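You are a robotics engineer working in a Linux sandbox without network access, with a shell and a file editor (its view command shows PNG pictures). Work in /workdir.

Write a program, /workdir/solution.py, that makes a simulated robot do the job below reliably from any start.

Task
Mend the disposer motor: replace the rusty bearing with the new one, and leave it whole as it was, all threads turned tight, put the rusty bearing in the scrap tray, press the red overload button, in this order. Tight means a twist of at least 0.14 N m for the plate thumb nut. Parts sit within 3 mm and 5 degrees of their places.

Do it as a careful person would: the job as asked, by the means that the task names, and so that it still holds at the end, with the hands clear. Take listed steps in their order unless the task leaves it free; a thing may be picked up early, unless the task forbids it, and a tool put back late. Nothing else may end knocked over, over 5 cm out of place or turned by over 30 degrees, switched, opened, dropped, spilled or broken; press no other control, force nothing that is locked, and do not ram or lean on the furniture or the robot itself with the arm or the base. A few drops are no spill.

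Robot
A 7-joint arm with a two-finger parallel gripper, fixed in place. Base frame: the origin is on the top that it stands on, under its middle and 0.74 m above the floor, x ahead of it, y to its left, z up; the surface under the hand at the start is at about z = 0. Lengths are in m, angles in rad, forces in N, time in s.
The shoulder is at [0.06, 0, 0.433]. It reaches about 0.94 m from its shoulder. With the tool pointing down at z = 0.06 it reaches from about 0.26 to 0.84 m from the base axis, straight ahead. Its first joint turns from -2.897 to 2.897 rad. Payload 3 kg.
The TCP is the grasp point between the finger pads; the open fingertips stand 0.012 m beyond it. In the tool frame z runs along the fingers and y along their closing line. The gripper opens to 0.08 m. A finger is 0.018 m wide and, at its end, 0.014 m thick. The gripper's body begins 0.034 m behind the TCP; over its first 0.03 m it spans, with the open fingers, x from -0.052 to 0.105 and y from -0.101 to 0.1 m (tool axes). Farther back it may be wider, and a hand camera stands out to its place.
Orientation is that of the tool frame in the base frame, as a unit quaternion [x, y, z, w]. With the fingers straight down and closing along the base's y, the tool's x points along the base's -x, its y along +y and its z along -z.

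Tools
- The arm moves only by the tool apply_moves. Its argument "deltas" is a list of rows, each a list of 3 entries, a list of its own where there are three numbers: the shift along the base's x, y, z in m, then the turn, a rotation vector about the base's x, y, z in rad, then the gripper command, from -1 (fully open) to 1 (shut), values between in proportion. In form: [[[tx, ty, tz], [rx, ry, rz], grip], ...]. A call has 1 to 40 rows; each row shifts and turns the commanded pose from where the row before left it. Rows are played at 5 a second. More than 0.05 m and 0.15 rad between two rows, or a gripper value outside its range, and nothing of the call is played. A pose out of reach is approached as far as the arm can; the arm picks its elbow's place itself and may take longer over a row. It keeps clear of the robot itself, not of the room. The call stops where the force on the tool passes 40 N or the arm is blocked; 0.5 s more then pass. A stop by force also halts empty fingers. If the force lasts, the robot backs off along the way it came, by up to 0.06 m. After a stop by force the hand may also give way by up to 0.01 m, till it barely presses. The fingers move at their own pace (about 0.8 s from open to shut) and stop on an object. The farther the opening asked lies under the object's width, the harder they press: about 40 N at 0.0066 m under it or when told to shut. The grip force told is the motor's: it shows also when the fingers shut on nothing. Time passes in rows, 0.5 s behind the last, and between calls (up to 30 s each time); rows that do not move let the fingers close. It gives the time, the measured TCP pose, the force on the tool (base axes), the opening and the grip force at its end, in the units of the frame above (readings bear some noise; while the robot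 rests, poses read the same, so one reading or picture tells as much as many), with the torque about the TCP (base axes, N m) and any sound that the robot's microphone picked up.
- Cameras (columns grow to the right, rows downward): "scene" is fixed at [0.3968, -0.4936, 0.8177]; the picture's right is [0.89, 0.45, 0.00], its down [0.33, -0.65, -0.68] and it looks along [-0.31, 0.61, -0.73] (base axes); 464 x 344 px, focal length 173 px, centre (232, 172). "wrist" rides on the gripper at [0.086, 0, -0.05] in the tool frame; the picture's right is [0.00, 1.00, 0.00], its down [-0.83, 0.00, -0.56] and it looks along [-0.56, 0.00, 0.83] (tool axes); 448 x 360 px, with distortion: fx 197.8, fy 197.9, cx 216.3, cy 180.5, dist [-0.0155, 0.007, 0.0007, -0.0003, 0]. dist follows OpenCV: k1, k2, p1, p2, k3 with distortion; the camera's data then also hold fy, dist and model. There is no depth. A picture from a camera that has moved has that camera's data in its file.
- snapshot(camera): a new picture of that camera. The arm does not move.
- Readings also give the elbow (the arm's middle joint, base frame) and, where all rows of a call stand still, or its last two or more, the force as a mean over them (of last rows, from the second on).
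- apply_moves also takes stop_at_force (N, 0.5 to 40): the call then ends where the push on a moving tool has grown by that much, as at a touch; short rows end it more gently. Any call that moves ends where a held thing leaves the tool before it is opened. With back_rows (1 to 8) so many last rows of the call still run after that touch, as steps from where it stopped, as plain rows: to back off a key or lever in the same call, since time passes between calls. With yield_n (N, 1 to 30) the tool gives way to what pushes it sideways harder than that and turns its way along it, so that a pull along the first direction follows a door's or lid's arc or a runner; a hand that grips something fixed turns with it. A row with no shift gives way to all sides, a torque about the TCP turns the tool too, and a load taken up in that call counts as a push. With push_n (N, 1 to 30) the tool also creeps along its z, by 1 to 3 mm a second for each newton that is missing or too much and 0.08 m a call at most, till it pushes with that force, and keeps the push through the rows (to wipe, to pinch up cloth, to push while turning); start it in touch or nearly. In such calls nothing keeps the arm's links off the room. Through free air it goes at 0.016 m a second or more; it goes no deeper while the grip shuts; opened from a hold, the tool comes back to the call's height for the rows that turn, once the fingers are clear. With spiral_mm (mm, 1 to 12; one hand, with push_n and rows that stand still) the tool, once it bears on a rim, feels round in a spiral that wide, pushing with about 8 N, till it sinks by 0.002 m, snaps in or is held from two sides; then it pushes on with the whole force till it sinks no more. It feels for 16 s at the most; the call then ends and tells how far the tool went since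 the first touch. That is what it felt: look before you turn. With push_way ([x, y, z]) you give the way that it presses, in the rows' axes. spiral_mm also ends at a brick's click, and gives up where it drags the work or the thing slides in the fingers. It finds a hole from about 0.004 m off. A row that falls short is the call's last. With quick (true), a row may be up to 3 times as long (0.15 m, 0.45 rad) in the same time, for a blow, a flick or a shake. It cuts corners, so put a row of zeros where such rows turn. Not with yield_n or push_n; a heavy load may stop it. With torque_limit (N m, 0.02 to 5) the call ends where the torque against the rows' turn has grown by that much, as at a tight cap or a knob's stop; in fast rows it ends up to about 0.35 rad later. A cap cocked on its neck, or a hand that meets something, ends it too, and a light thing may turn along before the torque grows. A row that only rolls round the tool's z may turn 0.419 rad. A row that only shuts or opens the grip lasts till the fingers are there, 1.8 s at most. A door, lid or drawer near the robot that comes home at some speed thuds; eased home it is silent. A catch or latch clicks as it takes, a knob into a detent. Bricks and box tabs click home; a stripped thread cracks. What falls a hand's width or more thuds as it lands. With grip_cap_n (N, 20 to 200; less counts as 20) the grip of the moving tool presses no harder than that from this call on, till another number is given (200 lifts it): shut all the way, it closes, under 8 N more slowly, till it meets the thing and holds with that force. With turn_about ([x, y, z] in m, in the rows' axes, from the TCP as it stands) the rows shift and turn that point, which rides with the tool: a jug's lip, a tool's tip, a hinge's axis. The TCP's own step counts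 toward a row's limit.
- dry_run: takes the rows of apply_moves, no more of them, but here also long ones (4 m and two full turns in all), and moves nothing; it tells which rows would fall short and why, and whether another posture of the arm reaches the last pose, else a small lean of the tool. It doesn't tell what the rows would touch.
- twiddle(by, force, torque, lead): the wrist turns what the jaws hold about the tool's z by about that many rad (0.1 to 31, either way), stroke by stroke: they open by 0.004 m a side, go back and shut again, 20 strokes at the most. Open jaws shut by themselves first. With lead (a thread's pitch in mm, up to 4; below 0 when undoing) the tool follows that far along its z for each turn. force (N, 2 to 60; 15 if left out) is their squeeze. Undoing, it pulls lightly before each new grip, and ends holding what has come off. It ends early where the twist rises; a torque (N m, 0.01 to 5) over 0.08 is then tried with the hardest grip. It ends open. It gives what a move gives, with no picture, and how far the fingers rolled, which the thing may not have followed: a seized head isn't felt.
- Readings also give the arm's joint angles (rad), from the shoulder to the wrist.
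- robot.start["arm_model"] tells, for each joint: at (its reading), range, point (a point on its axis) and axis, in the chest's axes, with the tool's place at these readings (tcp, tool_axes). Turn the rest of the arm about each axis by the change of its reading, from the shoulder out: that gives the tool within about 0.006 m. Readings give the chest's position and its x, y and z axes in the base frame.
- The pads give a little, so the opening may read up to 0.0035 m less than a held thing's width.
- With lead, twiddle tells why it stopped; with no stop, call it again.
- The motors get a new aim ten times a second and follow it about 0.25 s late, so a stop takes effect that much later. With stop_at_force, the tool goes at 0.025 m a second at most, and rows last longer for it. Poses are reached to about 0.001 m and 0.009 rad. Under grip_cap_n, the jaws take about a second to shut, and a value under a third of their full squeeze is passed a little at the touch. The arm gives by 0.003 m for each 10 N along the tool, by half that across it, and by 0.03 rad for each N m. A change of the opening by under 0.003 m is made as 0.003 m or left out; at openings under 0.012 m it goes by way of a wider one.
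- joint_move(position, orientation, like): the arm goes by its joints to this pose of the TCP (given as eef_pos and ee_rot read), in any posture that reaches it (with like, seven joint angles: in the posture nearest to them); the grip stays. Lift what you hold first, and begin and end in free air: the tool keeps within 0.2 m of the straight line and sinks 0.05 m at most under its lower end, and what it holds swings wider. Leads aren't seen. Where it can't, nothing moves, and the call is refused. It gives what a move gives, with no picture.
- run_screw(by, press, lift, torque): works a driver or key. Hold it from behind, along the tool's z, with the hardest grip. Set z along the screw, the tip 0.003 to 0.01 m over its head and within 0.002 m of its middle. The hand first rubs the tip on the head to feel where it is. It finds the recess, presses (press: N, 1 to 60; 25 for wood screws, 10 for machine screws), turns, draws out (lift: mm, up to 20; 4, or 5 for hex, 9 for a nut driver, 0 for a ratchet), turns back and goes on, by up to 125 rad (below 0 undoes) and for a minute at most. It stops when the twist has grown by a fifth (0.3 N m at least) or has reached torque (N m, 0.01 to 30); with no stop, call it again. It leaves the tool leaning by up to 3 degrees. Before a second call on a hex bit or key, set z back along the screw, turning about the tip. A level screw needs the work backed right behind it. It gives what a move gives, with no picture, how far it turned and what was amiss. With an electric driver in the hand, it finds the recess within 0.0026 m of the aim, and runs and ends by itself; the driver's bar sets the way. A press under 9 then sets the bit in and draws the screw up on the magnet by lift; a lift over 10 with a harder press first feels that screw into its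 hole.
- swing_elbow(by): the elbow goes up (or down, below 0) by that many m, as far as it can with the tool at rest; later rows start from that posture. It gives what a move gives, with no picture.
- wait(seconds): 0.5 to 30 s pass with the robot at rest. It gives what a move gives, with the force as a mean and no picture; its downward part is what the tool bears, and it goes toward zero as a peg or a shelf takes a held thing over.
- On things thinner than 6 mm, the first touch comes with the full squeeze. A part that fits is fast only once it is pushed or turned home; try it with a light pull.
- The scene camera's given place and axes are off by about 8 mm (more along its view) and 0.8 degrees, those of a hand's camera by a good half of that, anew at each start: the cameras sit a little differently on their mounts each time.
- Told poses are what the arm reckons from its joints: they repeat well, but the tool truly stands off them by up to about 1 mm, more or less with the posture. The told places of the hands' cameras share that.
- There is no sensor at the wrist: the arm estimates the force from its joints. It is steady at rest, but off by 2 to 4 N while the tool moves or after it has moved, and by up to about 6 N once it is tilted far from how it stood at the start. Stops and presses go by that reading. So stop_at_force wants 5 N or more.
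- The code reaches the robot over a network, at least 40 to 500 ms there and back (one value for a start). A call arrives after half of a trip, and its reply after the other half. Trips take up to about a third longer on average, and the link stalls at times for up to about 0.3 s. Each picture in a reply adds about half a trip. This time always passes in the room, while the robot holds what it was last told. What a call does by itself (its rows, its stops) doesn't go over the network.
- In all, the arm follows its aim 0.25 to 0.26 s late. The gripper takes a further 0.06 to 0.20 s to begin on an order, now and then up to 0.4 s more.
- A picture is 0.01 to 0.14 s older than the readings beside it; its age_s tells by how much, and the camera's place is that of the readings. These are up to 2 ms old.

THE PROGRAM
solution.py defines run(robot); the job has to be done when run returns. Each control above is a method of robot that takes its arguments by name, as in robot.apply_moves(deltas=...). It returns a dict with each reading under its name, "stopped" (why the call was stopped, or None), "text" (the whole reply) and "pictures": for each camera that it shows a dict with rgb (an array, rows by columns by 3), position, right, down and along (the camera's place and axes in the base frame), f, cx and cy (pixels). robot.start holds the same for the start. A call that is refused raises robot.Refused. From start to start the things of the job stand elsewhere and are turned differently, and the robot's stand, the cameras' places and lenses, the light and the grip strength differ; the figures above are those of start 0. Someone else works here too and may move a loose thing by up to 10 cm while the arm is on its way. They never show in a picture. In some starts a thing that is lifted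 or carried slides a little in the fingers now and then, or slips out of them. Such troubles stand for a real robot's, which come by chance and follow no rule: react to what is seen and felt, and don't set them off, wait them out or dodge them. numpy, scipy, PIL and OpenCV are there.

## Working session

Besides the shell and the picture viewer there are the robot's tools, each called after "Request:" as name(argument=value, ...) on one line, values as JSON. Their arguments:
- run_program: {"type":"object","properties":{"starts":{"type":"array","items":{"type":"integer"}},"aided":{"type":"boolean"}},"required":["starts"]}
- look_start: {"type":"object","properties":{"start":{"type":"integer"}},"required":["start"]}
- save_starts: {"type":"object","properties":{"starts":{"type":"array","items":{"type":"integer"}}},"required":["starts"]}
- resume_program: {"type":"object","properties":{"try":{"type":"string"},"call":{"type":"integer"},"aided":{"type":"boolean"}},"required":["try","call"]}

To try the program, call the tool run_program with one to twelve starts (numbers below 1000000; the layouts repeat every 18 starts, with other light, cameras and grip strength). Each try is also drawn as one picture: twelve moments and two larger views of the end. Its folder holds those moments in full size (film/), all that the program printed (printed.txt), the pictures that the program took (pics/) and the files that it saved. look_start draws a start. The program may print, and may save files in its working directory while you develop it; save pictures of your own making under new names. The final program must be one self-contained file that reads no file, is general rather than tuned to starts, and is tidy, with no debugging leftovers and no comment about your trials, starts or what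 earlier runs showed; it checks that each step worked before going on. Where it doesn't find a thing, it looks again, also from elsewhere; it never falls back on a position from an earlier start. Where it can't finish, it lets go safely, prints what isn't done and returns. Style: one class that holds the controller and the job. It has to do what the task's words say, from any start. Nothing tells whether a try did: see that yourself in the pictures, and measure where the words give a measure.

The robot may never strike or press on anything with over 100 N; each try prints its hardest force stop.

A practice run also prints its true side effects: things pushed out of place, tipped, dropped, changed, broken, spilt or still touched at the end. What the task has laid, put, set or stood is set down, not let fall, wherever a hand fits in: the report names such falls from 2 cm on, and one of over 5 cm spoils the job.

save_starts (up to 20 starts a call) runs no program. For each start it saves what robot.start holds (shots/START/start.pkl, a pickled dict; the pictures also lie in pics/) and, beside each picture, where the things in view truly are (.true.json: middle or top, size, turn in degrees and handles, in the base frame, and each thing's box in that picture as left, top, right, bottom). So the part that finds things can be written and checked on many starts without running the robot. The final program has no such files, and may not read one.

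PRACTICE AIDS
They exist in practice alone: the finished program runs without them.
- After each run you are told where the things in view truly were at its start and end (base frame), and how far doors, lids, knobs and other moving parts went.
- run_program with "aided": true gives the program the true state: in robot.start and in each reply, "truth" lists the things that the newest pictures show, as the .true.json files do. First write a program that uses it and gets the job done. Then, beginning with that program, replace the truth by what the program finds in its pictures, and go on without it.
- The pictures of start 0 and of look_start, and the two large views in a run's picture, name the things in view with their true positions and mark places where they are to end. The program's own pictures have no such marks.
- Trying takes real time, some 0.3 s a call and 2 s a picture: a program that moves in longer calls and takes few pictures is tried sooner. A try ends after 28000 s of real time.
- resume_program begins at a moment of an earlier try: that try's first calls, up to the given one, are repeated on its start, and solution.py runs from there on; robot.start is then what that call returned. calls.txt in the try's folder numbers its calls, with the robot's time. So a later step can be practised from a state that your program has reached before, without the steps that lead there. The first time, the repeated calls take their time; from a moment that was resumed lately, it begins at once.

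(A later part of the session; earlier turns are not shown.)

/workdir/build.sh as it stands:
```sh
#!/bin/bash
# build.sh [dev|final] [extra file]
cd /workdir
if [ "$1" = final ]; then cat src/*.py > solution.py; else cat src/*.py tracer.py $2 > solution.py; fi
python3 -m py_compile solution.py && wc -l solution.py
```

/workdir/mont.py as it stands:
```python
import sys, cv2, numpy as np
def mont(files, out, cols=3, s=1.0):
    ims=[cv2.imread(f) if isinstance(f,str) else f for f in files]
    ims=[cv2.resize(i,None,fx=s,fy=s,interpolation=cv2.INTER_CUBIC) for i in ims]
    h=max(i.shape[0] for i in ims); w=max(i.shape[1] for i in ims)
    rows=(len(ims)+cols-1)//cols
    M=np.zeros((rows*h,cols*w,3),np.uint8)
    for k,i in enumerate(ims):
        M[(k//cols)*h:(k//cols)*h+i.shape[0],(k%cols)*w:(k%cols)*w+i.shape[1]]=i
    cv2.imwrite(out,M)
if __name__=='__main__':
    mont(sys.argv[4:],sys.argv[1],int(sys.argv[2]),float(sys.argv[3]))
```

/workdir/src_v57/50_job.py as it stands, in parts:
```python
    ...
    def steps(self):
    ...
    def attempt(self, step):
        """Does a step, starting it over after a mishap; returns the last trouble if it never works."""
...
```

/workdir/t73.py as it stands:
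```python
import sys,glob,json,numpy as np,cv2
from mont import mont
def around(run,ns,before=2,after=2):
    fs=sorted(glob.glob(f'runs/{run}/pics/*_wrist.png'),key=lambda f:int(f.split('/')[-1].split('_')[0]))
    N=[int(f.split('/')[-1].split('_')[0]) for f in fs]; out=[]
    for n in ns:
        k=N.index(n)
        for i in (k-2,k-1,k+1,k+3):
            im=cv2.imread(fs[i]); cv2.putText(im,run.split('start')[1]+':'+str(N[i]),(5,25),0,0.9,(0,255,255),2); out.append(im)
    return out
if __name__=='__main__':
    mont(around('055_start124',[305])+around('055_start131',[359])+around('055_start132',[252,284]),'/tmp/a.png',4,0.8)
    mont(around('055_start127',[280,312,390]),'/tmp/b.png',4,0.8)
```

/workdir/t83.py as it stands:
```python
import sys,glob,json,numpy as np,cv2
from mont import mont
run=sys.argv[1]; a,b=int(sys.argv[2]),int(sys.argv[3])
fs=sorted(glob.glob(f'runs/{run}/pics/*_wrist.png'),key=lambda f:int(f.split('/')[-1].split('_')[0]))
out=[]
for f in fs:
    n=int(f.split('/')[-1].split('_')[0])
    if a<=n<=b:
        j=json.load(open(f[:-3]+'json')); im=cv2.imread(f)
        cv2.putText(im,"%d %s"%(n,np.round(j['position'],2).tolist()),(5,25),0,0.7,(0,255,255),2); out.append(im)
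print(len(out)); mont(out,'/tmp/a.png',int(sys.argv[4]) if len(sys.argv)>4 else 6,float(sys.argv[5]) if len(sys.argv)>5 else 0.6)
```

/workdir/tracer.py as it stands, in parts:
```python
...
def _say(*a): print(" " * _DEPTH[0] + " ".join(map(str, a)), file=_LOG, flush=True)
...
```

Request:
run_program(starts=[154,136,160,161,162,163,164,165,166,167,168,169])

```text
start 154: the program ran to its end; ended at 1248 s after 646 calls; force stops 0; side effects: none; picture: runs/060_start154/film.png
truly, at the start (base frame, m): jammed disposer motor middle [0.399, 0.15, 0.083], turned -6.0 degrees; new bearing middle [0.204, 0.156, 0.01], turned -4.0 degrees; motor end plate middle [0.399, 0.15, 0.16], turned -6.0 degrees; plate thumb nut middle [0.33, 0.157, 0.16], turned -6.0 degrees; plate thumb nut middle [0.467, 0.143, 0.16], turned -6.0 degrees; jam scrap top [0.629, 0.212, 0.004], turned -47.0 degrees; red overload button middle [0.423, 0.095, 0.153], slid to -0.0 (shut 0.0, open 0.004)
truly, at the end (base frame, m): jammed disposer motor middle [0.4, 0.151, 0.083], turned -6.0 degrees; motor end plate middle [0.4, 0.151, 0.16], turned -6.0 degrees; plate thumb nut middle [0.331, 0.159, 0.16], turned -144.0 degrees; plate thumb nut middle [0.468, 0.144, 0.16], turned -89.0 degrees; rusty bearing middle [0.629, 0.212, 0.01], turned -39.0 degrees; jam scrap top [0.629, 0.212, 0.004], turned -47.0 degrees; red overload button middle [0.424, 0.097, 0.153], slid to -0.0 (shut 0.0, open 0.004); scrap tray middle [0.629, 0.212, 0.011], turned -47.0 degrees; spare bearing tray middle [0.204, 0.156, 0.006], turned -4.0 degrees; blue work t-shirt middle [0.352, 0.427, 0.04], its own corners (two of the hem, then the upper outer ends) [[0.342, 0.31, 0.002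], [0.333, 0.438, 0.002], [0.456, 0.326, 0.002], [0.281, 0.354, 0.001]], the middle of its top edge [0.376, 0.56, 0.005], 13% lying open
truly, parts that move: red overload button slides from 0 (shut) to 4 (open) mm: -0 at the start, -0 to 4 on the way, -0 at the end
The motor is mended, the rusty bearing is scrapped and the button is pressed.

start 136: the program ran to its end; ended at 1068 s after 665 calls; force stops 0; side effects: none; picture: runs/060_start136/film.png
truly, at the start (base frame, m): jammed disposer motor middle [0.399, 0.15, 0.083], turned -6.0 degrees; new bearing middle [0.204, 0.156, 0.01], turned -4.0 degrees; motor end plate middle [0.399, 0.15, 0.16], turned -6.0 degrees; plate thumb nut middle [0.467, 0.143, 0.16], turned -6.0 degrees; jam scrap top [0.629, 0.212, 0.004], turned -47.0 degrees; red overload button middle [0.423, 0.095, 0.153], slid to -0.0 (shut 0.0, open 0.004)
truly, at the end (base frame, m): jammed disposer motor middle [0.399, 0.151, 0.083], turned -6.0 degrees; motor end plate middle [0.4, 0.151, 0.16], turned -7.0 degrees; plate thumb nut middle [0.331, 0.158, 0.16], turned -133.0 degrees; plate thumb nut middle [0.468, 0.143, 0.16], turned -104.0 degrees; rusty bearing middle [0.63, 0.212, 0.01], turned -51.0 degrees; jam scrap top [0.629, 0.212, 0.004], turned -47.0 degrees; red overload button middle [0.424, 0.096, 0.153], slid to -0.0 (shut 0.0, open 0.004); spare bearing tray middle [0.204, 0.156, 0.006], turned -4.0 degrees; scrap tray middle [0.629, 0.212, 0.011], turned -47.0 degrees; blue work t-shirt middle [0.352, 0.427, 0.04], its own corners (two of the hem, then the upper outer ends) [[0.342, 0.31, 0.002], [0.333, 0.438, 0.002], [0.456, 0.326, 0.002], [0.281, 0.354, 0.001]], the middle of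 its top edge [0.376, 0.56, 0.005], 13% lying open
truly, parts that move: red overload button slides from 0 (shut) to 4 (open) mm: -0 at the start, -0 to 4 on the way, -0 at the end
The motor is mended, the rusty bearing is scrapped and the button is pressed.

start 160: the program ran to its end; ended at 1013 s after 607 calls; force stops 0; side effects: none; picture: runs/060_start160/film.png
truly, at the start (base frame, m): jammed disposer motor middle [0.173, 0.391, 0.083], turned 48.0 degrees; new bearing middle [-0.028, 0.307, 0.01], turned 62.0 degrees; motor end plate middle [0.173, 0.391, 0.16], turned 48.0 degrees; plate thumb nut middle [0.127, 0.34, 0.16], turned 48.0 degrees; plate thumb nut middle [0.219, 0.442, 0.16], turned 48.0 degrees; jam scrap top [0.326, 0.572, 0.004], turned 31.0 degrees; red overload button middle [0.232, 0.378, 0.153], slid to -0.0 (shut 0.0, open 0.004)
truly, at the end (base frame, m): jammed disposer motor middle [0.174, 0.391, 0.083], turned 48.0 degrees; motor end plate middle [0.174, 0.391, 0.16], turned 47.0 degrees; plate thumb nut middle [0.128, 0.34, 0.16], turned 97.0 degrees; plate thumb nut middle [0.22, 0.442, 0.16], turned -68.0 degrees; rusty bearing middle [0.327, 0.572, 0.01], turned -6.0 degrees; jam scrap top [0.326, 0.572, 0.004], turned 31.0 degrees; red overload button middle [0.233, 0.378, 0.153], slid to -0.0 (shut 0.0, open 0.004); scrap tray middle [0.326, 0.572, 0.011], turned 31.0 degrees; spare bearing tray middle [-0.028, 0.307, 0.006], turned 62.0 degrees
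truly, parts that move: red overload button slides from 0 (shut) to 4 (open) mm: -0 at the start, -0 to 4 on the way, -0 at the end
The motor is mended, the rusty bearing is scrapped and the button is pressed.

start 161: the program ran to its end; ended at 1134 s after 627 calls; force stops 0; side effects: none; picture: runs/060_start161/film.png
truly, at the start (base frame, m): jammed disposer motor middle [0.52, 0.153, 0.083], turned -31.0 degrees; new bearing middle [0.296, 0.208, 0.01], turned 5.0 degrees; motor end plate middle [0.52, 0.153, 0.16], turned -31.0 degrees; plate thumb nut middle [0.461, 0.188, 0.16], turned -31.0 degrees; plate thumb nut middle [0.579, 0.117, 0.16], turned -31.0 degrees; jam scrap top [0.745, 0.098, 0.004], turned 4.0 degrees; blue work t-shirt middle [0.402, 0.427, 0.04], its own corners (two of the hem, then the upper outer ends) [[0.392, 0.31, 0.002], [0.383, 0.438, 0.002], [0.506, 0.326, 0.002], [0.331, 0.354, 0.001]], the middle of its top edge [0.426, 0.561, 0.005], 13% lying open
truly, at the end (base frame, m): jammed disposer motor middle [0.52, 0.152, 0.083], turned -31.0 degrees; motor end plate middle [0.52, 0.152, 0.16], turned -31.0 degrees; plate thumb nut middle [0.461, 0.188, 0.16], turned 88.0 degrees; plate thumb nut middle [0.579, 0.117, 0.16], turned 32.0 degrees; rusty bearing middle [0.745, 0.098, 0.01], turned -62.0 degrees; jam scrap top [0.745, 0.098, 0.004], turned 4.0 degrees; red overload button middle [0.519, 0.092, 0.153], slid to -0.0 (shut 0.0, open 0.004); scrap tray middle [0.745, 0.098, 0.011], turned 4.0 degrees; spare bearing tray middle [0.296, 0.208, 0.006], turned 5.0 degrees
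truly, parts that move: red overload button slides from 0 (shut) to 4 (open) mm: -0 at the start, -0 to 4 on the way, -0 at the end
The motor is mended, the rusty bearing is scrapped and the button is pressed.

start 162: the program ran to its end; ended at 1111 s after 622 calls; force stops 0; side effects: none; picture: runs/060_start162/film.png
truly, at the start (base frame, m): jammed disposer motor middle [0.482, 0.182, 0.083], turned -43.0 degrees; new bearing middle [0.244, 0.137, 0.01], turned -11.0 degrees; motor end plate middle [0.482, 0.182, 0.16], turned -43.0 degrees; plate thumb nut middle [0.432, 0.228, 0.16], turned -43.0 degrees; plate thumb nut middle [0.533, 0.135, 0.16], turned -43.0 degrees; jam scrap top [0.708, 0.22, 0.004], turned 19.0 degrees; red overload button middle [0.469, 0.123, 0.153], slid to -0.0 (shut 0.0, open 0.004)
truly, at the end (base frame, m): jammed disposer motor middle [0.483, 0.181, 0.083], turned -43.0 degrees; motor end plate middle [0.484, 0.181, 0.16], turned -43.0 degrees; plate thumb nut middle [0.432, 0.228, 0.16], turned 138.0 degrees; plate thumb nut middle [0.533, 0.134, 0.16], turned 164.0 degrees; rusty bearing middle [0.707, 0.22, 0.01], turned -52.0 degrees; jam scrap top [0.708, 0.22, 0.004], turned 19.0 degrees; red overload button middle [0.469, 0.123, 0.153], slid to -0.0 (shut 0.0, open 0.004); spare bearing tray middle [0.244, 0.137, 0.006], turned -11.0 degrees; scrap tray middle [0.708, 0.22, 0.011], turned 19.0 degrees
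truly, parts that move: red overload button slides from 0 (shut) to 4 (open) mm: -0 at the start, -0 to 4 on the way, -0 at the end
The motor is mended, the rusty bearing is scrapped and the button is pressed.

start 163: the program ran to its end; ended at 997 s after 597 calls; force stops 0; side effects: none; picture: runs/060_start163/film.png
truly, at the start (base frame, m): jammed disposer motor middle [0.46, 0.064, 0.083], turned -6.0 degrees; new bearing middle [0.256, 0.088, 0.01], turned 1.0 degrees; motor end plate middle [0.46, 0.064, 0.16], turned -6.0 degrees; plate thumb nut middle [0.391, 0.071, 0.16], turned -6.0 degrees; plate thumb nut middle [0.528, 0.057, 0.16], turned -6.0 degrees; jam scrap top [0.665, 0.113, 0.004], turned -21.0 degrees; red overload button middle [0.484, 0.009, 0.153], slid to -0.0 (shut 0.0, open 0.004); grinding chamber leaflet middle [0.615, 0.478, 0.813], turned 0.0 degrees
truly, at the end (base frame, m): jammed disposer motor middle [0.46, 0.064, 0.083], turned -6.0 degrees; motor end plate middle [0.461, 0.064, 0.16], turned -6.0 degrees; plate thumb nut middle [0.392, 0.072, 0.16], turned 102.0 degrees; plate thumb nut middle [0.529, 0.057, 0.16], turned -94.0 degrees; rusty bearing middle [0.664, 0.114, 0.01], turned -57.0 degrees; jam scrap top [0.665, 0.113, 0.004], turned -21.0 degrees; red overload button middle [0.484, 0.009, 0.153], slid to -0.0 (shut 0.0, open 0.004); scrap tray middle [0.665, 0.113, 0.011], turned -21.0 degrees; spare bearing tray middle [0.256, 0.088, 0.006], turned 1.0 degrees
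truly, parts that move: red overload button slides from 0 (shut) to 4 (open) mm: -0 at the start, -0 to 4 on the way, -0 at the end
The motor is mended, the rusty bearing is scrapped and the button is pressed.

start 164: the program ran to its end; ended at 1169 s after 659 calls; force stops 0; side effects: none; picture: runs/060_start164/film.png
truly, at the start (base frame, m): jammed disposer motor middle [0.272, 0.494, 0.083], turned 55.0 degrees; new bearing middle [0.057, 0.248, 0.01], turned 36.0 degrees; motor end plate middle [0.272, 0.494, 0.16], turned 55.0 degrees; plate thumb nut middle [0.232, 0.438, 0.16], turned 55.0 degrees; plate thumb nut middle [0.312, 0.55, 0.16], turned 55.0 degrees; jam scrap top [0.371, 0.698, 0.004], turned 66.0 degrees; red overload button middle [0.332, 0.488, 0.153], slid to -0.0 (shut 0.0, open 0.004)
truly, at the end (base frame, m): jammed disposer motor middle [0.273, 0.495, 0.083], turned 55.0 degrees; motor end plate middle [0.274, 0.495, 0.16], turned 55.0 degrees; plate thumb nut middle [0.233, 0.439, 0.16], turned -68.0 degrees; plate thumb nut middle [0.313, 0.551, 0.16], turned 5.0 degrees; rusty bearing middle [0.37, 0.697, 0.01], turned -23.0 degrees; jam scrap top [0.371, 0.698, 0.004], turned 66.0 degrees; red overload button middle [0.333, 0.49, 0.153], slid to -0.0 (shut 0.0, open 0.004); scrap tray middle [0.371, 0.698, 0.011], turned 66.0 degrees
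truly, parts that move: red overload button slides from 0 (shut) to 4 (open) mm: -0 at the start, -0 to 4 on the way, -0 at the end
The motor is mended, the rusty bearing is scrapped and the button is pressed.

start 165: the program ran to its end; ended at 1205 s after 646 calls; force stops 0; side effects: none; picture: runs/060_start165/film.png
truly, at the start (base frame, m): jammed disposer motor middle [0.48, 0.222, 0.083], turned -4.0 degrees; new bearing middle [0.219, 0.144, 0.01], turned 2.0 degrees; motor end plate middle [0.48, 0.222, 0.16], turned -4.0 degrees; plate thumb nut middle [0.411, 0.226, 0.16], turned -4.0 degrees; plate thumb nut middle [0.549, 0.217, 0.16], turned -4.0 degrees; jam scrap top [0.713, 0.228, 0.004], turned -20.0 degrees; red overload button middle [0.507, 0.168, 0.153], slid to -0.0 (shut 0.0, open 0.004)
truly, at the end (base frame, m): jammed disposer motor middle [0.48, 0.221, 0.083], turned -4.0 degrees; motor end plate middle [0.481, 0.221, 0.16], turned -4.0 degrees; plate thumb nut middle [0.412, 0.225, 0.16], turned -152.0 degrees; plate thumb nut middle [0.549, 0.217, 0.16], turned 69.0 degrees; rusty bearing middle [0.714, 0.228, 0.009], turned -51.0 degrees; jam scrap top [0.713, 0.228, 0.004], turned -20.0 degrees; red overload button middle [0.507, 0.167, 0.153], slid to -0.0 (shut 0.0, open 0.004); scrap tray middle [0.713, 0.228, 0.011], turned -20.0 degrees; disposer motor leaflet middle [0.735, 0.458, 0.133], turned -6.0 degrees; spare bearing tray middle [0.219, 0.144, 0.006], turned 2.0 degrees; blue work t-shirt middle [0.352, 0.477, 0.04], its own corners (two of the hem, then the upper outer ends) [[0.342, 0.36, 0.002], [0.333, 0.488, 0.002], [0.456, 0.376, 0.002], [0.281, 0.404, 0.001]], the middle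 of its top edge [0.376, 0.611, 0.005], 13% lying open
truly, parts that move: red overload button slides from 0 (shut) to 4 (open) mm: -0 at the start, -0 to 4 on the way, -0 at the end
The motor is mended, the rusty bearing is scrapped and the button is pressed.

start 166: the program ran to its end; ended at 1906 s after 991 calls; force stops 0; side effects: none; picture: runs/060_start166/film.png
truly, at the start (base frame, m): jammed disposer motor middle [0.183, 0.42, 0.083], turned 59.0 degrees; new bearing middle [-0.057, 0.262, 0.01], turned 17.0 degrees; motor end plate middle [0.183, 0.42, 0.16], turned 59.0 degrees; plate thumb nut middle [0.148, 0.361, 0.16], turned 59.0 degrees; plate thumb nut middle [0.219, 0.479, 0.16], turned 59.0 degrees; jam scrap top [0.348, 0.56, 0.004], turned 64.0 degrees
truly, at the end (base frame, m): jammed disposer motor middle [0.184, 0.42, 0.083], turned 59.0 degrees; motor end plate middle [0.183, 0.421, 0.16], turned 59.0 degrees; plate thumb nut middle [0.148, 0.361, 0.16], turned -168.0 degrees; plate thumb nut middle [0.22, 0.479, 0.16], turned -58.0 degrees; rusty bearing middle [0.348, 0.561, 0.01], turned -51.0 degrees; jam scrap top [0.348, 0.561, 0.004], turned 64.0 degrees; red overload button middle [0.244, 0.418, 0.153], slid to -0.0 (shut 0.0, open 0.004); scrap tray middle [0.348, 0.561, 0.011], turned 64.0 degrees
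truly, parts that move: red overload button slides from 0 (shut) to 4 (open) mm: -0 at the start, -0 to 4 on the way, -0 at the end
The motor is mended, the rusty bearing is scrapped and the button is pressed.

start 167: the program ran to its end; ended at 1322 s after 717 calls; force stops 0; side effects: none; picture: runs/060_start167/film.png
truly, at the start (base frame, m): jammed disposer motor middle [0.251, 0.47, 0.083], turned 54.0 degrees; new bearing middle [0.061, 0.25, 0.01], turned 56.0 degrees; motor end plate middle [0.251, 0.47, 0.16], turned 54.0 degrees; plate thumb nut middle [0.211, 0.414, 0.16], turned 54.0 degrees; plate thumb nut middle [0.292, 0.526, 0.16], turned 54.0 degrees; jam scrap top [0.419, 0.623, 0.004], turned 36.0 degrees; red overload button middle [0.311, 0.464, 0.153], slid to -0.0 (shut 0.0, open 0.004)
truly, at the end (base frame, m): jammed disposer motor middle [0.252, 0.47, 0.083], turned 54.0 degrees; motor end plate middle [0.252, 0.47, 0.16], turned 53.0 degrees; plate thumb nut middle [0.211, 0.414, 0.16], turned 162.0 degrees; plate thumb nut middle [0.293, 0.525, 0.16], turned -28.0 degrees; rusty bearing middle [0.418, 0.623, 0.01], turned -26.0 degrees; jam scrap top [0.419, 0.623, 0.004], turned 36.0 degrees; red overload button middle [0.311, 0.463, 0.153], slid to -0.0 (shut 0.0, open 0.004); scrap tray middle [0.419, 0.623, 0.011], turned 36.0 degrees; disposer motor leaflet middle [0.192, 0.833, 0.133], turned 45.0 degrees
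truly, parts that move: red overload button slides from 0 (shut) to 4 (open) mm: -0 at the start, -0 to 4 on the way, -0 at the end
The motor is mended, the rusty bearing is scrapped and the button is pressed.

start 168: the program ran to its end; ended at 1218 s after 638 calls; force stops 0; side effects: none; picture: runs/060_start168/film.png
truly, at the start (base frame, m): jammed disposer motor middle [0.174, 0.466, 0.083], turned -14.0 degrees; new bearing middle [0.044, 0.246, 0.01], turned 24.0 degrees; motor end plate middle [0.174, 0.466, 0.16], turned -14.0 degrees; plate thumb nut middle [0.107, 0.482, 0.16], turned -14.0 degrees; plate thumb nut middle [0.242, 0.45, 0.16], turned -14.0 degrees; jam scrap top [0.364, 0.692, 0.004], turned 55.0 degrees
truly, at the end (base frame, m): jammed disposer motor middle [0.174, 0.465, 0.083], turned -14.0 degrees; motor end plate middle [0.174, 0.466, 0.16], turned -13.0 degrees; plate thumb nut middle [0.107, 0.481, 0.16], turned -99.0 degrees; plate thumb nut middle [0.241, 0.449, 0.16], turned -179.0 degrees; rusty bearing middle [0.363, 0.691, 0.01], turned -5.0 degrees; jam scrap top [0.364, 0.692, 0.004], turned 55.0 degrees; red overload button middle [0.191, 0.408, 0.153], slid to -0.0 (shut 0.0, open 0.004); spare bearing tray middle [0.044, 0.246, 0.006], turned 24.0 degrees; blue work t-shirt middle [-0.089, 0.586, 0.04], its own corners (two of the hem, then the upper outer ends) [[-0.013, 0.496, 0.002], [-0.11, 0.58, 0.002], [0.056, 0.588, 0.002], [-0.087, 0.484, 0.001]], the middle of its top edge [-0.166, 0.697, 0.005], 13% lying open
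truly, parts that move: red overload button slides from 0 (shut) to 4 (open) mm: -0 at the start, -0 to 4 on the way, -0 at the end
The motor is mended, the rusty bearing is scrapped and the button is pressed.

start 169: the program ran to its end; ended at 1155 s after 623 calls; force stops 1, the hardest at 40 N; side effects: none; picture: runs/060_start169/film.png
truly, at the start (base frame, m): jammed disposer motor middle [0.505, 0.115, 0.083], turned -5.0 degrees; new bearing middle [0.284, 0.132, 0.01], turned -34.0 degrees; motor end plate middle [0.505, 0.115, 0.16], turned -5.0 degrees; plate thumb nut middle [0.436, 0.12, 0.16], turned -5.0 degrees; plate thumb nut middle [0.574, 0.109, 0.16], turned -5.0 degrees; jam scrap top [0.779, 0.05, 0.004], turned 31.0 degrees
truly, at the end (base frame, m): jammed disposer motor middle [0.505, 0.115, 0.083], turned -5.0 degrees; motor end plate middle [0.505, 0.115, 0.16], turned -4.0 degrees; plate thumb nut middle [0.436, 0.12, 0.16], turned -54.0 degrees; plate thumb nut middle [0.574, 0.109, 0.16], turned 46.0 degrees; rusty bearing middle [0.779, 0.049, 0.01], turned -68.0 degrees; jam scrap top [0.779, 0.05, 0.004], turned 31.0 degrees; red overload button middle [0.531, 0.061, 0.153], slid to -0.0 (shut 0.0, open 0.004); scrap tray middle [0.779, 0.05, 0.011], turned 31.0 degrees; spare bearing tray middle [0.284, 0.132, 0.006], turned -34.0 degrees; disposer motor leaflet middle [0.757, 0.336, 0.133], turned 0.0 degrees; blue work t-shirt middle [0.402, 0.377, 0.04], its own corners (two of the hem, then the upper outer ends) [[0.392, 0.26, 0.002], [0.383, 0.388, 0.002], [0.506, 0.276, 0.002], [0.331, 0.304, 0.001]], the middle of its top edge [0.426, 0.511, 0.005], 13% lying open
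truly, parts that move: red overload button slides from 0 (shut) to 4 (open) mm: -0 at the start, -0 to 3.8 on the way, -0 at the end
The motor is mended, the rusty bearing is scrapped and the button is pressed.
```

```bash
cd /workdir && cat t74.py && python3 t72.py 060 && cp /tmp/a.png /tmp/tray.png && python3 t74.py 060 && cp /tmp/a.png /tmp/inner.png
```

```text
import sys,glob,json,numpy as np,cv2
from mont import mont
ims=[]
for run in sorted(glob.glob(f'runs/{sys.argv[1]}_start*')):
    fs=sorted(glob.glob(run+'/pics/*_wrist.json'),key=lambda f:int(f.split('/')[-1].split('_')[0]))
    for f in fs[::-1]:
        j=json.load(open(f))
        if abs(j['position'][2]-0.265)>0.004: continue
        im=cv2.imread(f[:-4]+'png'); h=cv2.cvtColor(im[60:260,120:320],cv2.COLOR_BGR2HSV)
        if ((h[...,0]>6)&(h[...,0]<14)&(h[...,1]>120)&(h[...,2]>60)).mean()>0.06:
            c=cv2.resize(im[110:260,140:300],None,fx=2.2,fy=2.2,interpolation=cv2.INTER_CUBIC)
            c=(255*(c/255.)**0.7).astype(np.uint8)
            cv2.putText(c,run.split('start')[1],(5,25),0,0.9,(0,255,255),2); ims.append(c); break
mont(ims,'/tmp/a.png',4,1.0)
runs/060_start136 67 straight-down views: [3, 6, 8, 395, 397, 399] {'apply_moves': 535, 'snapshot': 66, 'dry_run': 57, 'swing_elbow': 1, 'joint_move': 1, 'twiddle': 5}
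runs/060_start154 70 straight-down views: [3, 6, 8, 307, 309, 311, 338, 341, 343] {'apply_moves': 538, 'snapshot': 69, 'dry_run': 34, 'twiddle': 5}
runs/060_start160 63 straight-down views: [4, 6, 8, 330, 332, 334] {'apply_moves': 513, 'snapshot': 62, 'dry_run': 26, 'twiddle': 4, 'swing_elbow': 1, 'joint_move': 1}
runs/060_start161 65 straight-down views: [4, 6, 9, 390, 392, 394] {'apply_moves': 528, 'snapshot': 64, 'dry_run': 30, 'twiddle': 5}
runs/060_start162 61 straight-down views: [3, 6, 8] {'apply_moves': 530, 'snapshot': 60, 'dry_run': 28, 'twiddle': 4}
runs/060_start163 61 straight-down views: [3, 6, 8] {'apply_moves': 505, 'snapshot': 60, 'dry_run': 28, 'twiddle': 4}
runs/060_start164 67 straight-down views: [4, 6, 8, 672, 674, 676] {'apply_moves': 546, 'snapshot': 66, 'dry_run': 40, 'swing_elbow': 1, 'joint_move': 1, 'twiddle': 5}
runs/060_start165 61 straight-down views: [3, 6, 8] {'apply_moves': 552, 'snapshot': 60, 'dry_run': 28, 'twiddle': 6}
runs/060_start166 164 straight-down views: [4, 6, 9, 236, 238, 241, 264, 266, 268, 372, 374, 377, 493, 495, 497, 499, 501, 503, 516, 518, 520, 522, 524, 526, 528, 530, 532, 535, 537, 539, 541, 543, 545, 547, 549, 551, 553, 555, 557, 560, 562, 564, 566, 568, 570, 594, 596, 598, 600, 602, 604, 606, 609, 611, 613, 615, 617, 619, 621, 623, 625, 627, 629, 631, 633, 635, 638, 640, 642, 644, 646, 648, 671, 673, 675, 694, 696, 698, 765, 767, 769, 1014, 1016, 1018] {'joint_move': 2, 'apply_moves': 750, 'snapshot': 163, 'dry_run': 71, 'twiddle': 4, 'swing_elbow': 1}
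runs/060_start167 80 straight-down views: [4, 6, 9, 237, 240, 242, 269, 271, 273, 714, 716, 718, 737, 739, 741] {'apply_moves': 588, 'snapshot': 79, 'dry_run': 43, 'swing_elbow': 1, 'joint_move': 1, 'twiddle': 5}
runs/060_start168 61 straight-down views: [4, 6, 9] {'apply_moves': 534, 'snapshot': 60, 'dry_run': 38, 'twiddle': 6}
runs/060_start169 69 straight-down views: [3, 6, 8, 238, 240, 242, 268, 270, 272, 335, 337, 339] {'joint_move': 2, 'apply_moves': 520, 'snapshot': 68, 'dry_run': 28, 'swing_elbow': 1, 'twiddle': 4}
```

View /tmp/inner.png

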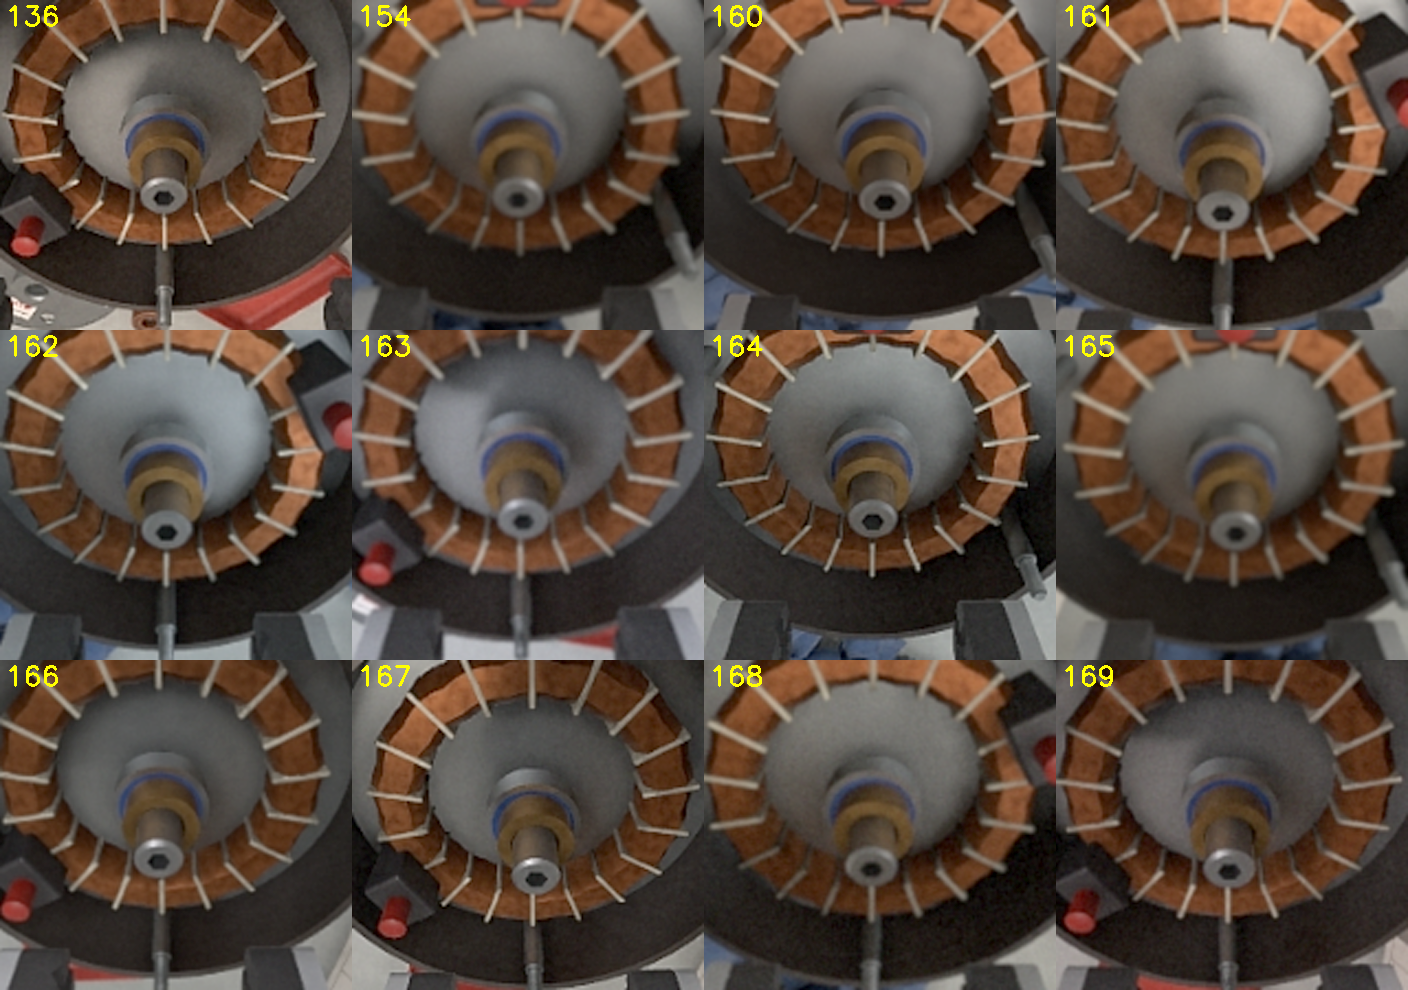

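View /tmp/tray.png

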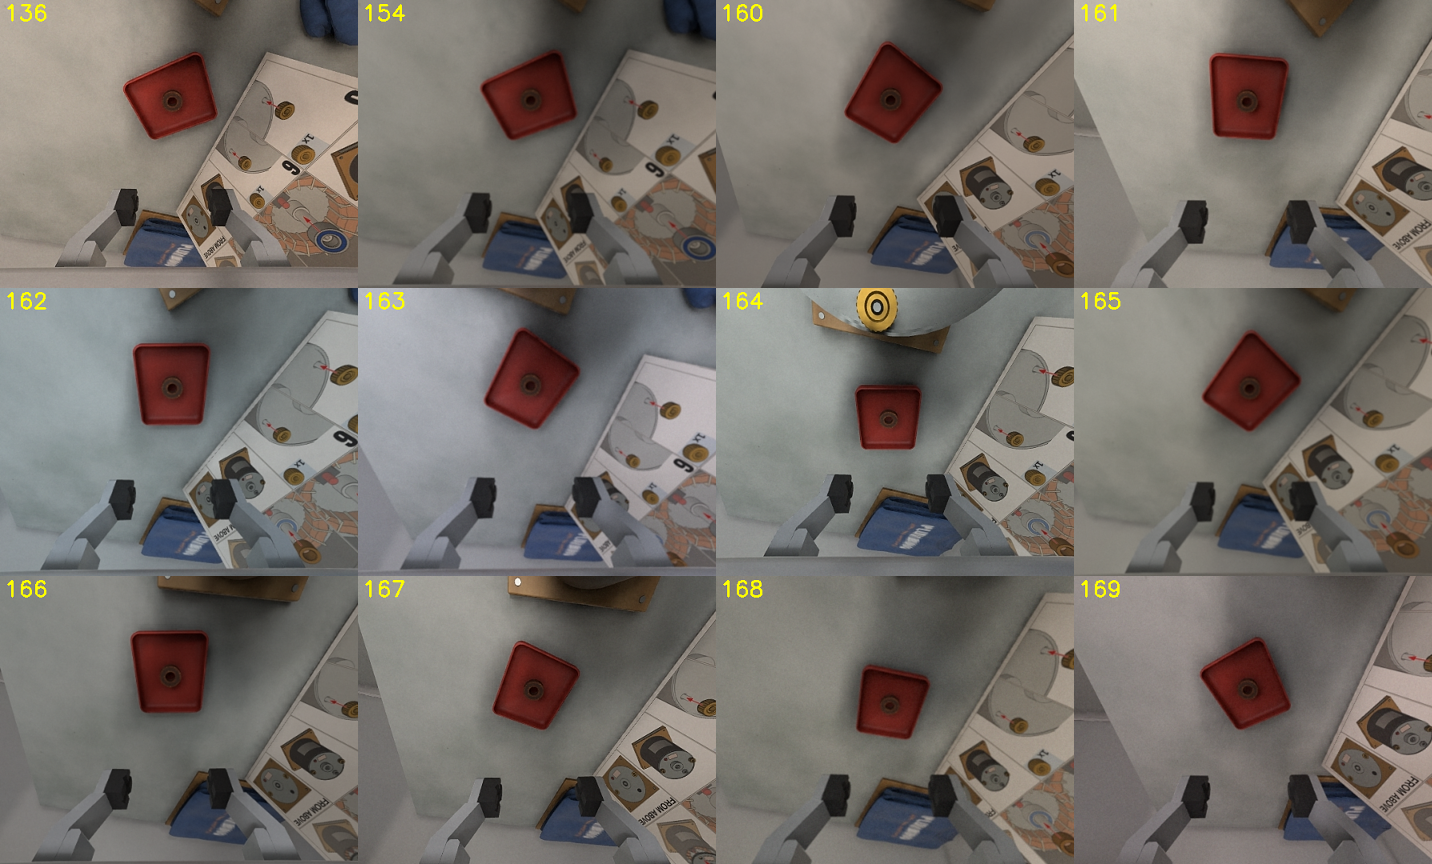

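```bash
cd /workdir && python3 t83.py 060_start166 440 700 10 0.42 && cp /tmp/a.png /tmp/b.png; python3 - <<'EOF'
from t73 import *
mont(around('060_start169',[238,335])+around('060_start167',[237,714])+around('060_start166',[236,372,765,1014])+around('060_start164',[672])+around('060_start161',[390])+around('060_start160',[330])+around('060_start136',[395]),'/tmp/c.png',8,0.5)
EOF
```

```text
82
```

View /tmp/b.png

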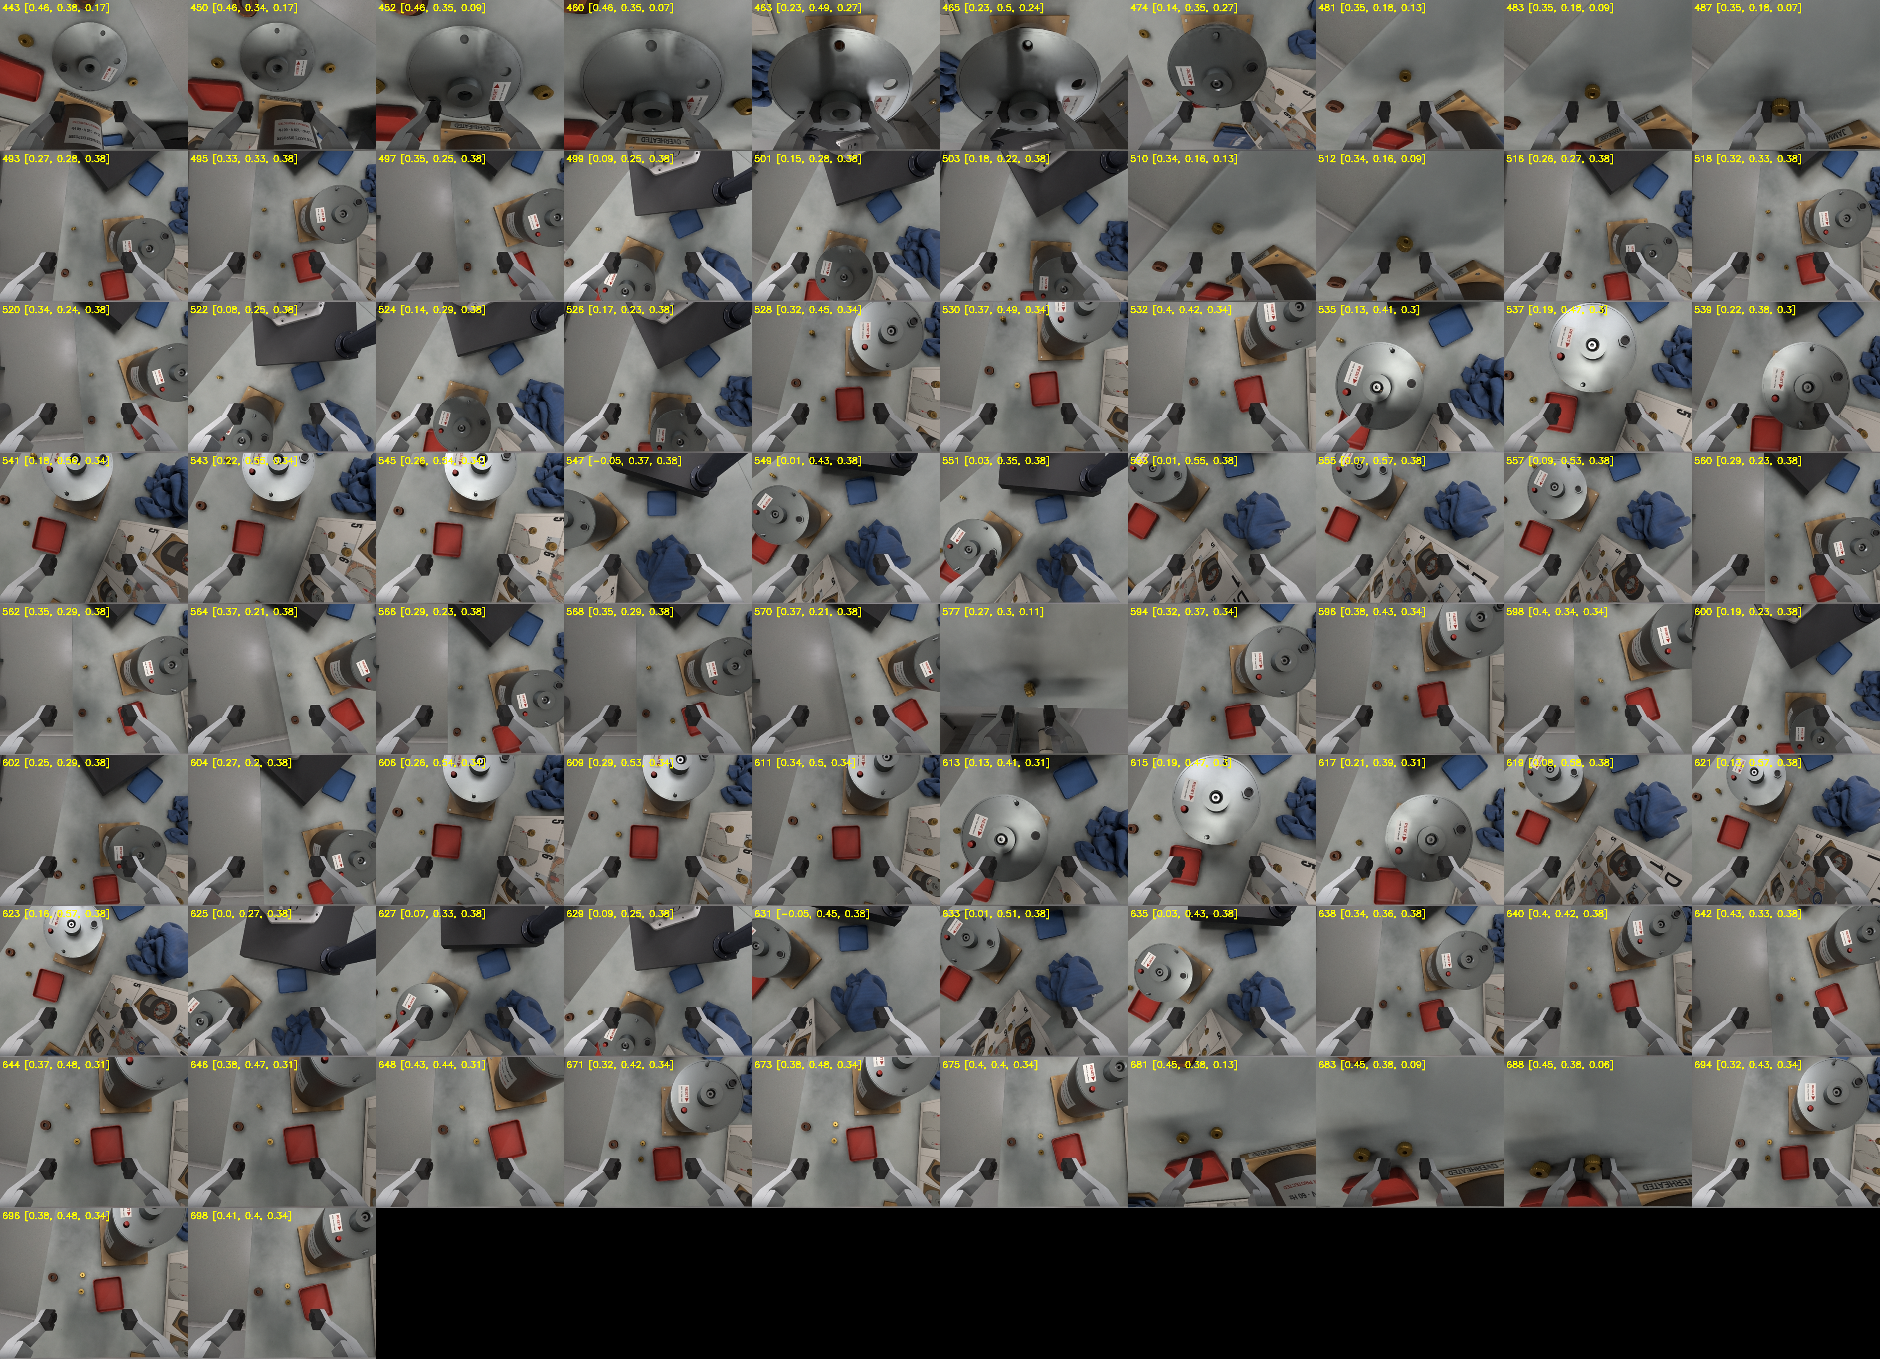

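View /tmp/c.png

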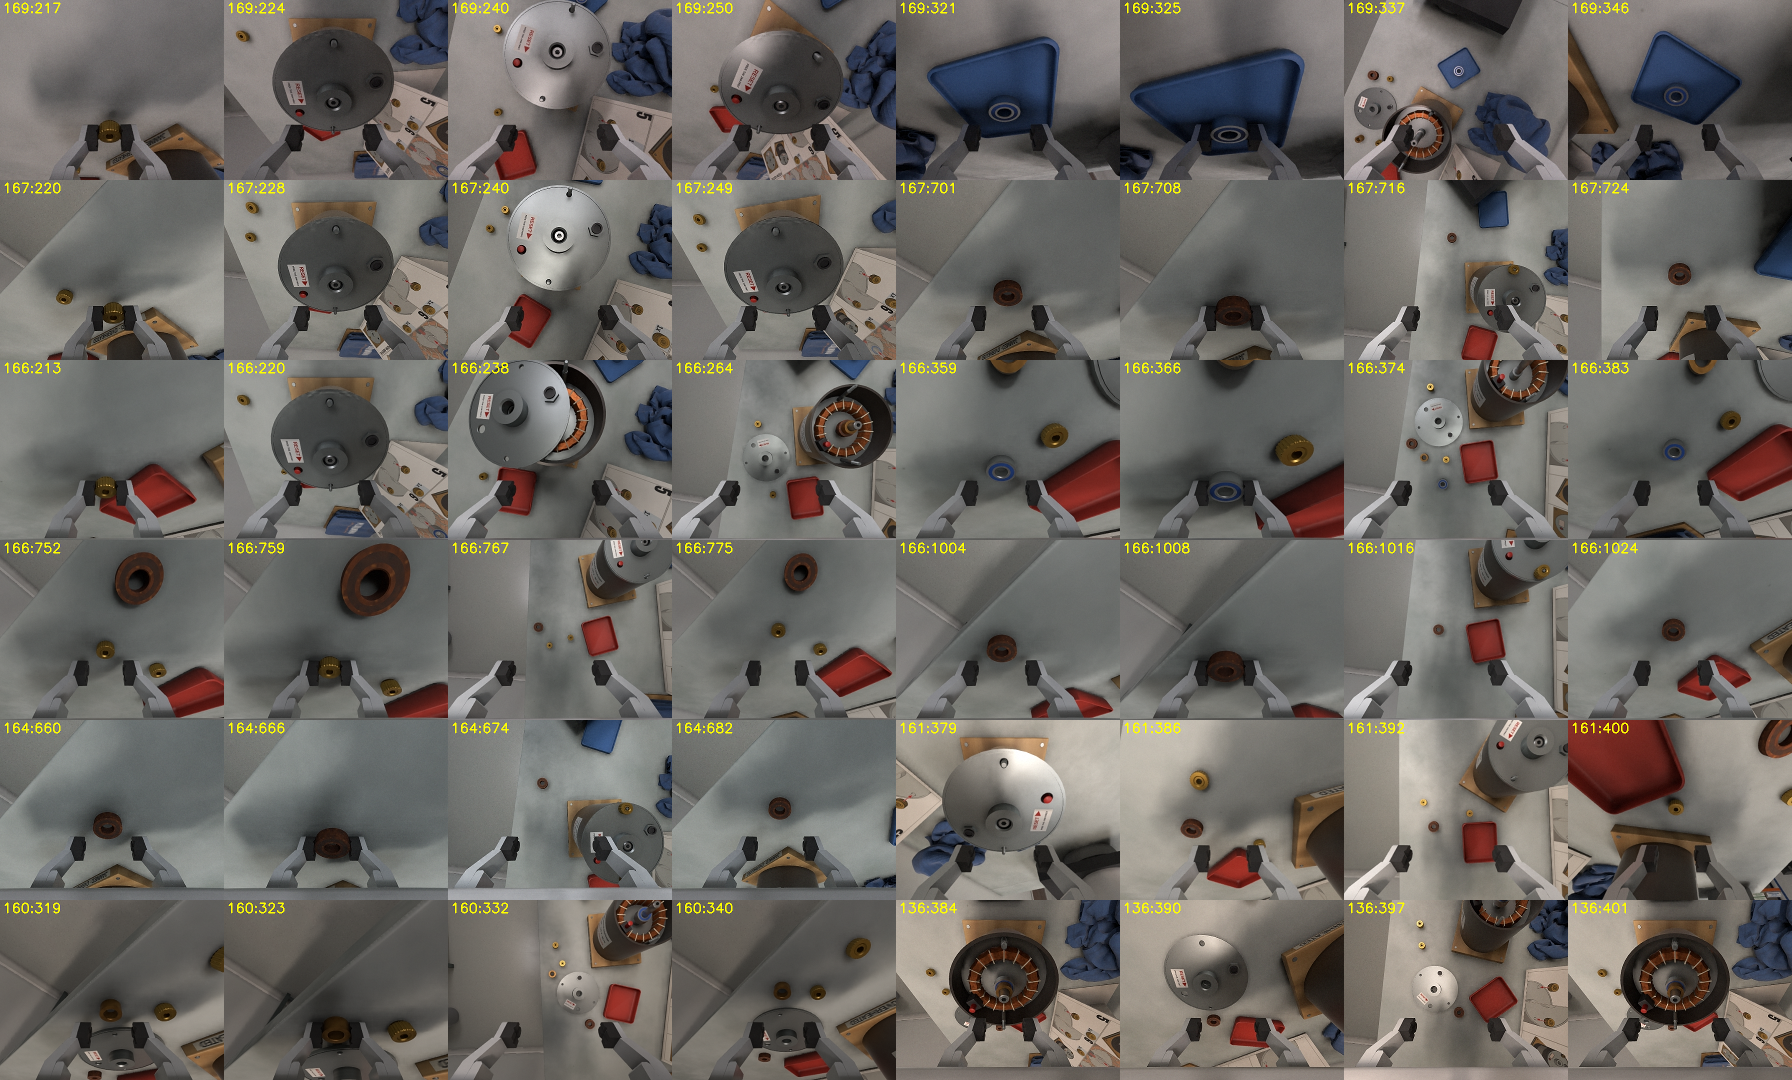

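```bash
cd /workdir && cat > e18.py <<'EOF'


def experiment(M):
    for label, step in list(M.steps())[:4]:
        _say("STEP", label, M.attempt(step))
EOF
./build.sh dev e18.py
```

```text
1916 solution.py
```

Request:
run_program(starts=[169,157], aided=true)

```text
start 169: the program ran to its end; ended at 451 s after 230 calls; force stops 0; side effects: none; picture: runs/061_start169/film.png
truly, at the start (base frame, m): jammed disposer motor middle [0.505, 0.115, 0.083], turned -5.0 degrees; new bearing middle [0.284, 0.132, 0.01], turned -34.0 degrees; motor end plate middle [0.505, 0.115, 0.16], turned -5.0 degrees; plate thumb nut middle [0.436, 0.12, 0.16], turned -5.0 degrees; plate thumb nut middle [0.574, 0.109, 0.16], turned -5.0 degrees; jam scrap top [0.779, 0.05, 0.004], turned 31.0 degrees
truly, at the end (base frame, m): jammed disposer motor middle [0.505, 0.115, 0.083], turned -5.0 degrees; new bearing middle [0.284, 0.132, 0.01], turned -34.0 degrees; bronze collar middle [0.505, 0.115, 0.143], turned -5.0 degrees; motor end plate middle [0.554, -0.094, 0.01], turned 46.0 degrees; plate thumb nut middle [0.666, -0.029, 0.006], turned 152.0 degrees; plate thumb nut middle [0.426, -0.086, 0.006], turned 56.0 degrees; rusty bearing middle [0.505, 0.115, 0.132], turned -5.0 degrees; jam scrap top [0.779, 0.05, 0.004], turned 31.0 degrees; red overload button middle [0.531, 0.06, 0.153], slid to -0.0 (shut 0.0, open 0.004); scrap tray middle [0.779, 0.05, 0.011], turned 31.0 degrees; spare bearing tray middle [0.284, 0.132, 0.006], turned -34.0 degrees
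truly, parts that move: red overload button slides from 0 (shut) to 4 (open) mm: -0 at the start, -0 to -0 on the way, -0 at the end

start 157: the program ran to its end; ended at 358 s after 197 calls; force stops 0; side effects: none; picture: runs/061_start157/film.png
truly, at the start (base frame, m): jammed disposer motor middle [0.407, 0.145, 0.083], turned 2.0 degrees; new bearing middle [0.198, 0.175, 0.01], turned 3.0 degrees; motor end plate middle [0.407, 0.145, 0.16], turned 2.0 degrees; plate thumb nut middle [0.476, 0.148, 0.16], turned 2.0 degrees; jam scrap top [0.65, 0.169, 0.004], turned 8.0 degrees; red overload button middle [0.438, 0.095, 0.153], slid to -0.0 (shut 0.0, open 0.004)
truly, at the end (base frame, m): jammed disposer motor middle [0.407, 0.145, 0.083], turned 2.0 degrees; new bearing middle [0.198, 0.175, 0.01], turned 3.0 degrees; motor end plate middle [0.59, 0.009, 0.01], turned 51.0 degrees; plate thumb nut middle [0.478, -0.055, 0.006], turned -92.0 degrees; jam scrap top [0.65, 0.169, 0.004], turned 8.0 degrees; scrap tray middle [0.65, 0.169, 0.011], turned 8.0 degrees
truly, parts that move: red overload button slides from 0 (shut) to 4 (open) mm: -0 at the start, -0 to -0 on the way, -0 at the end
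```

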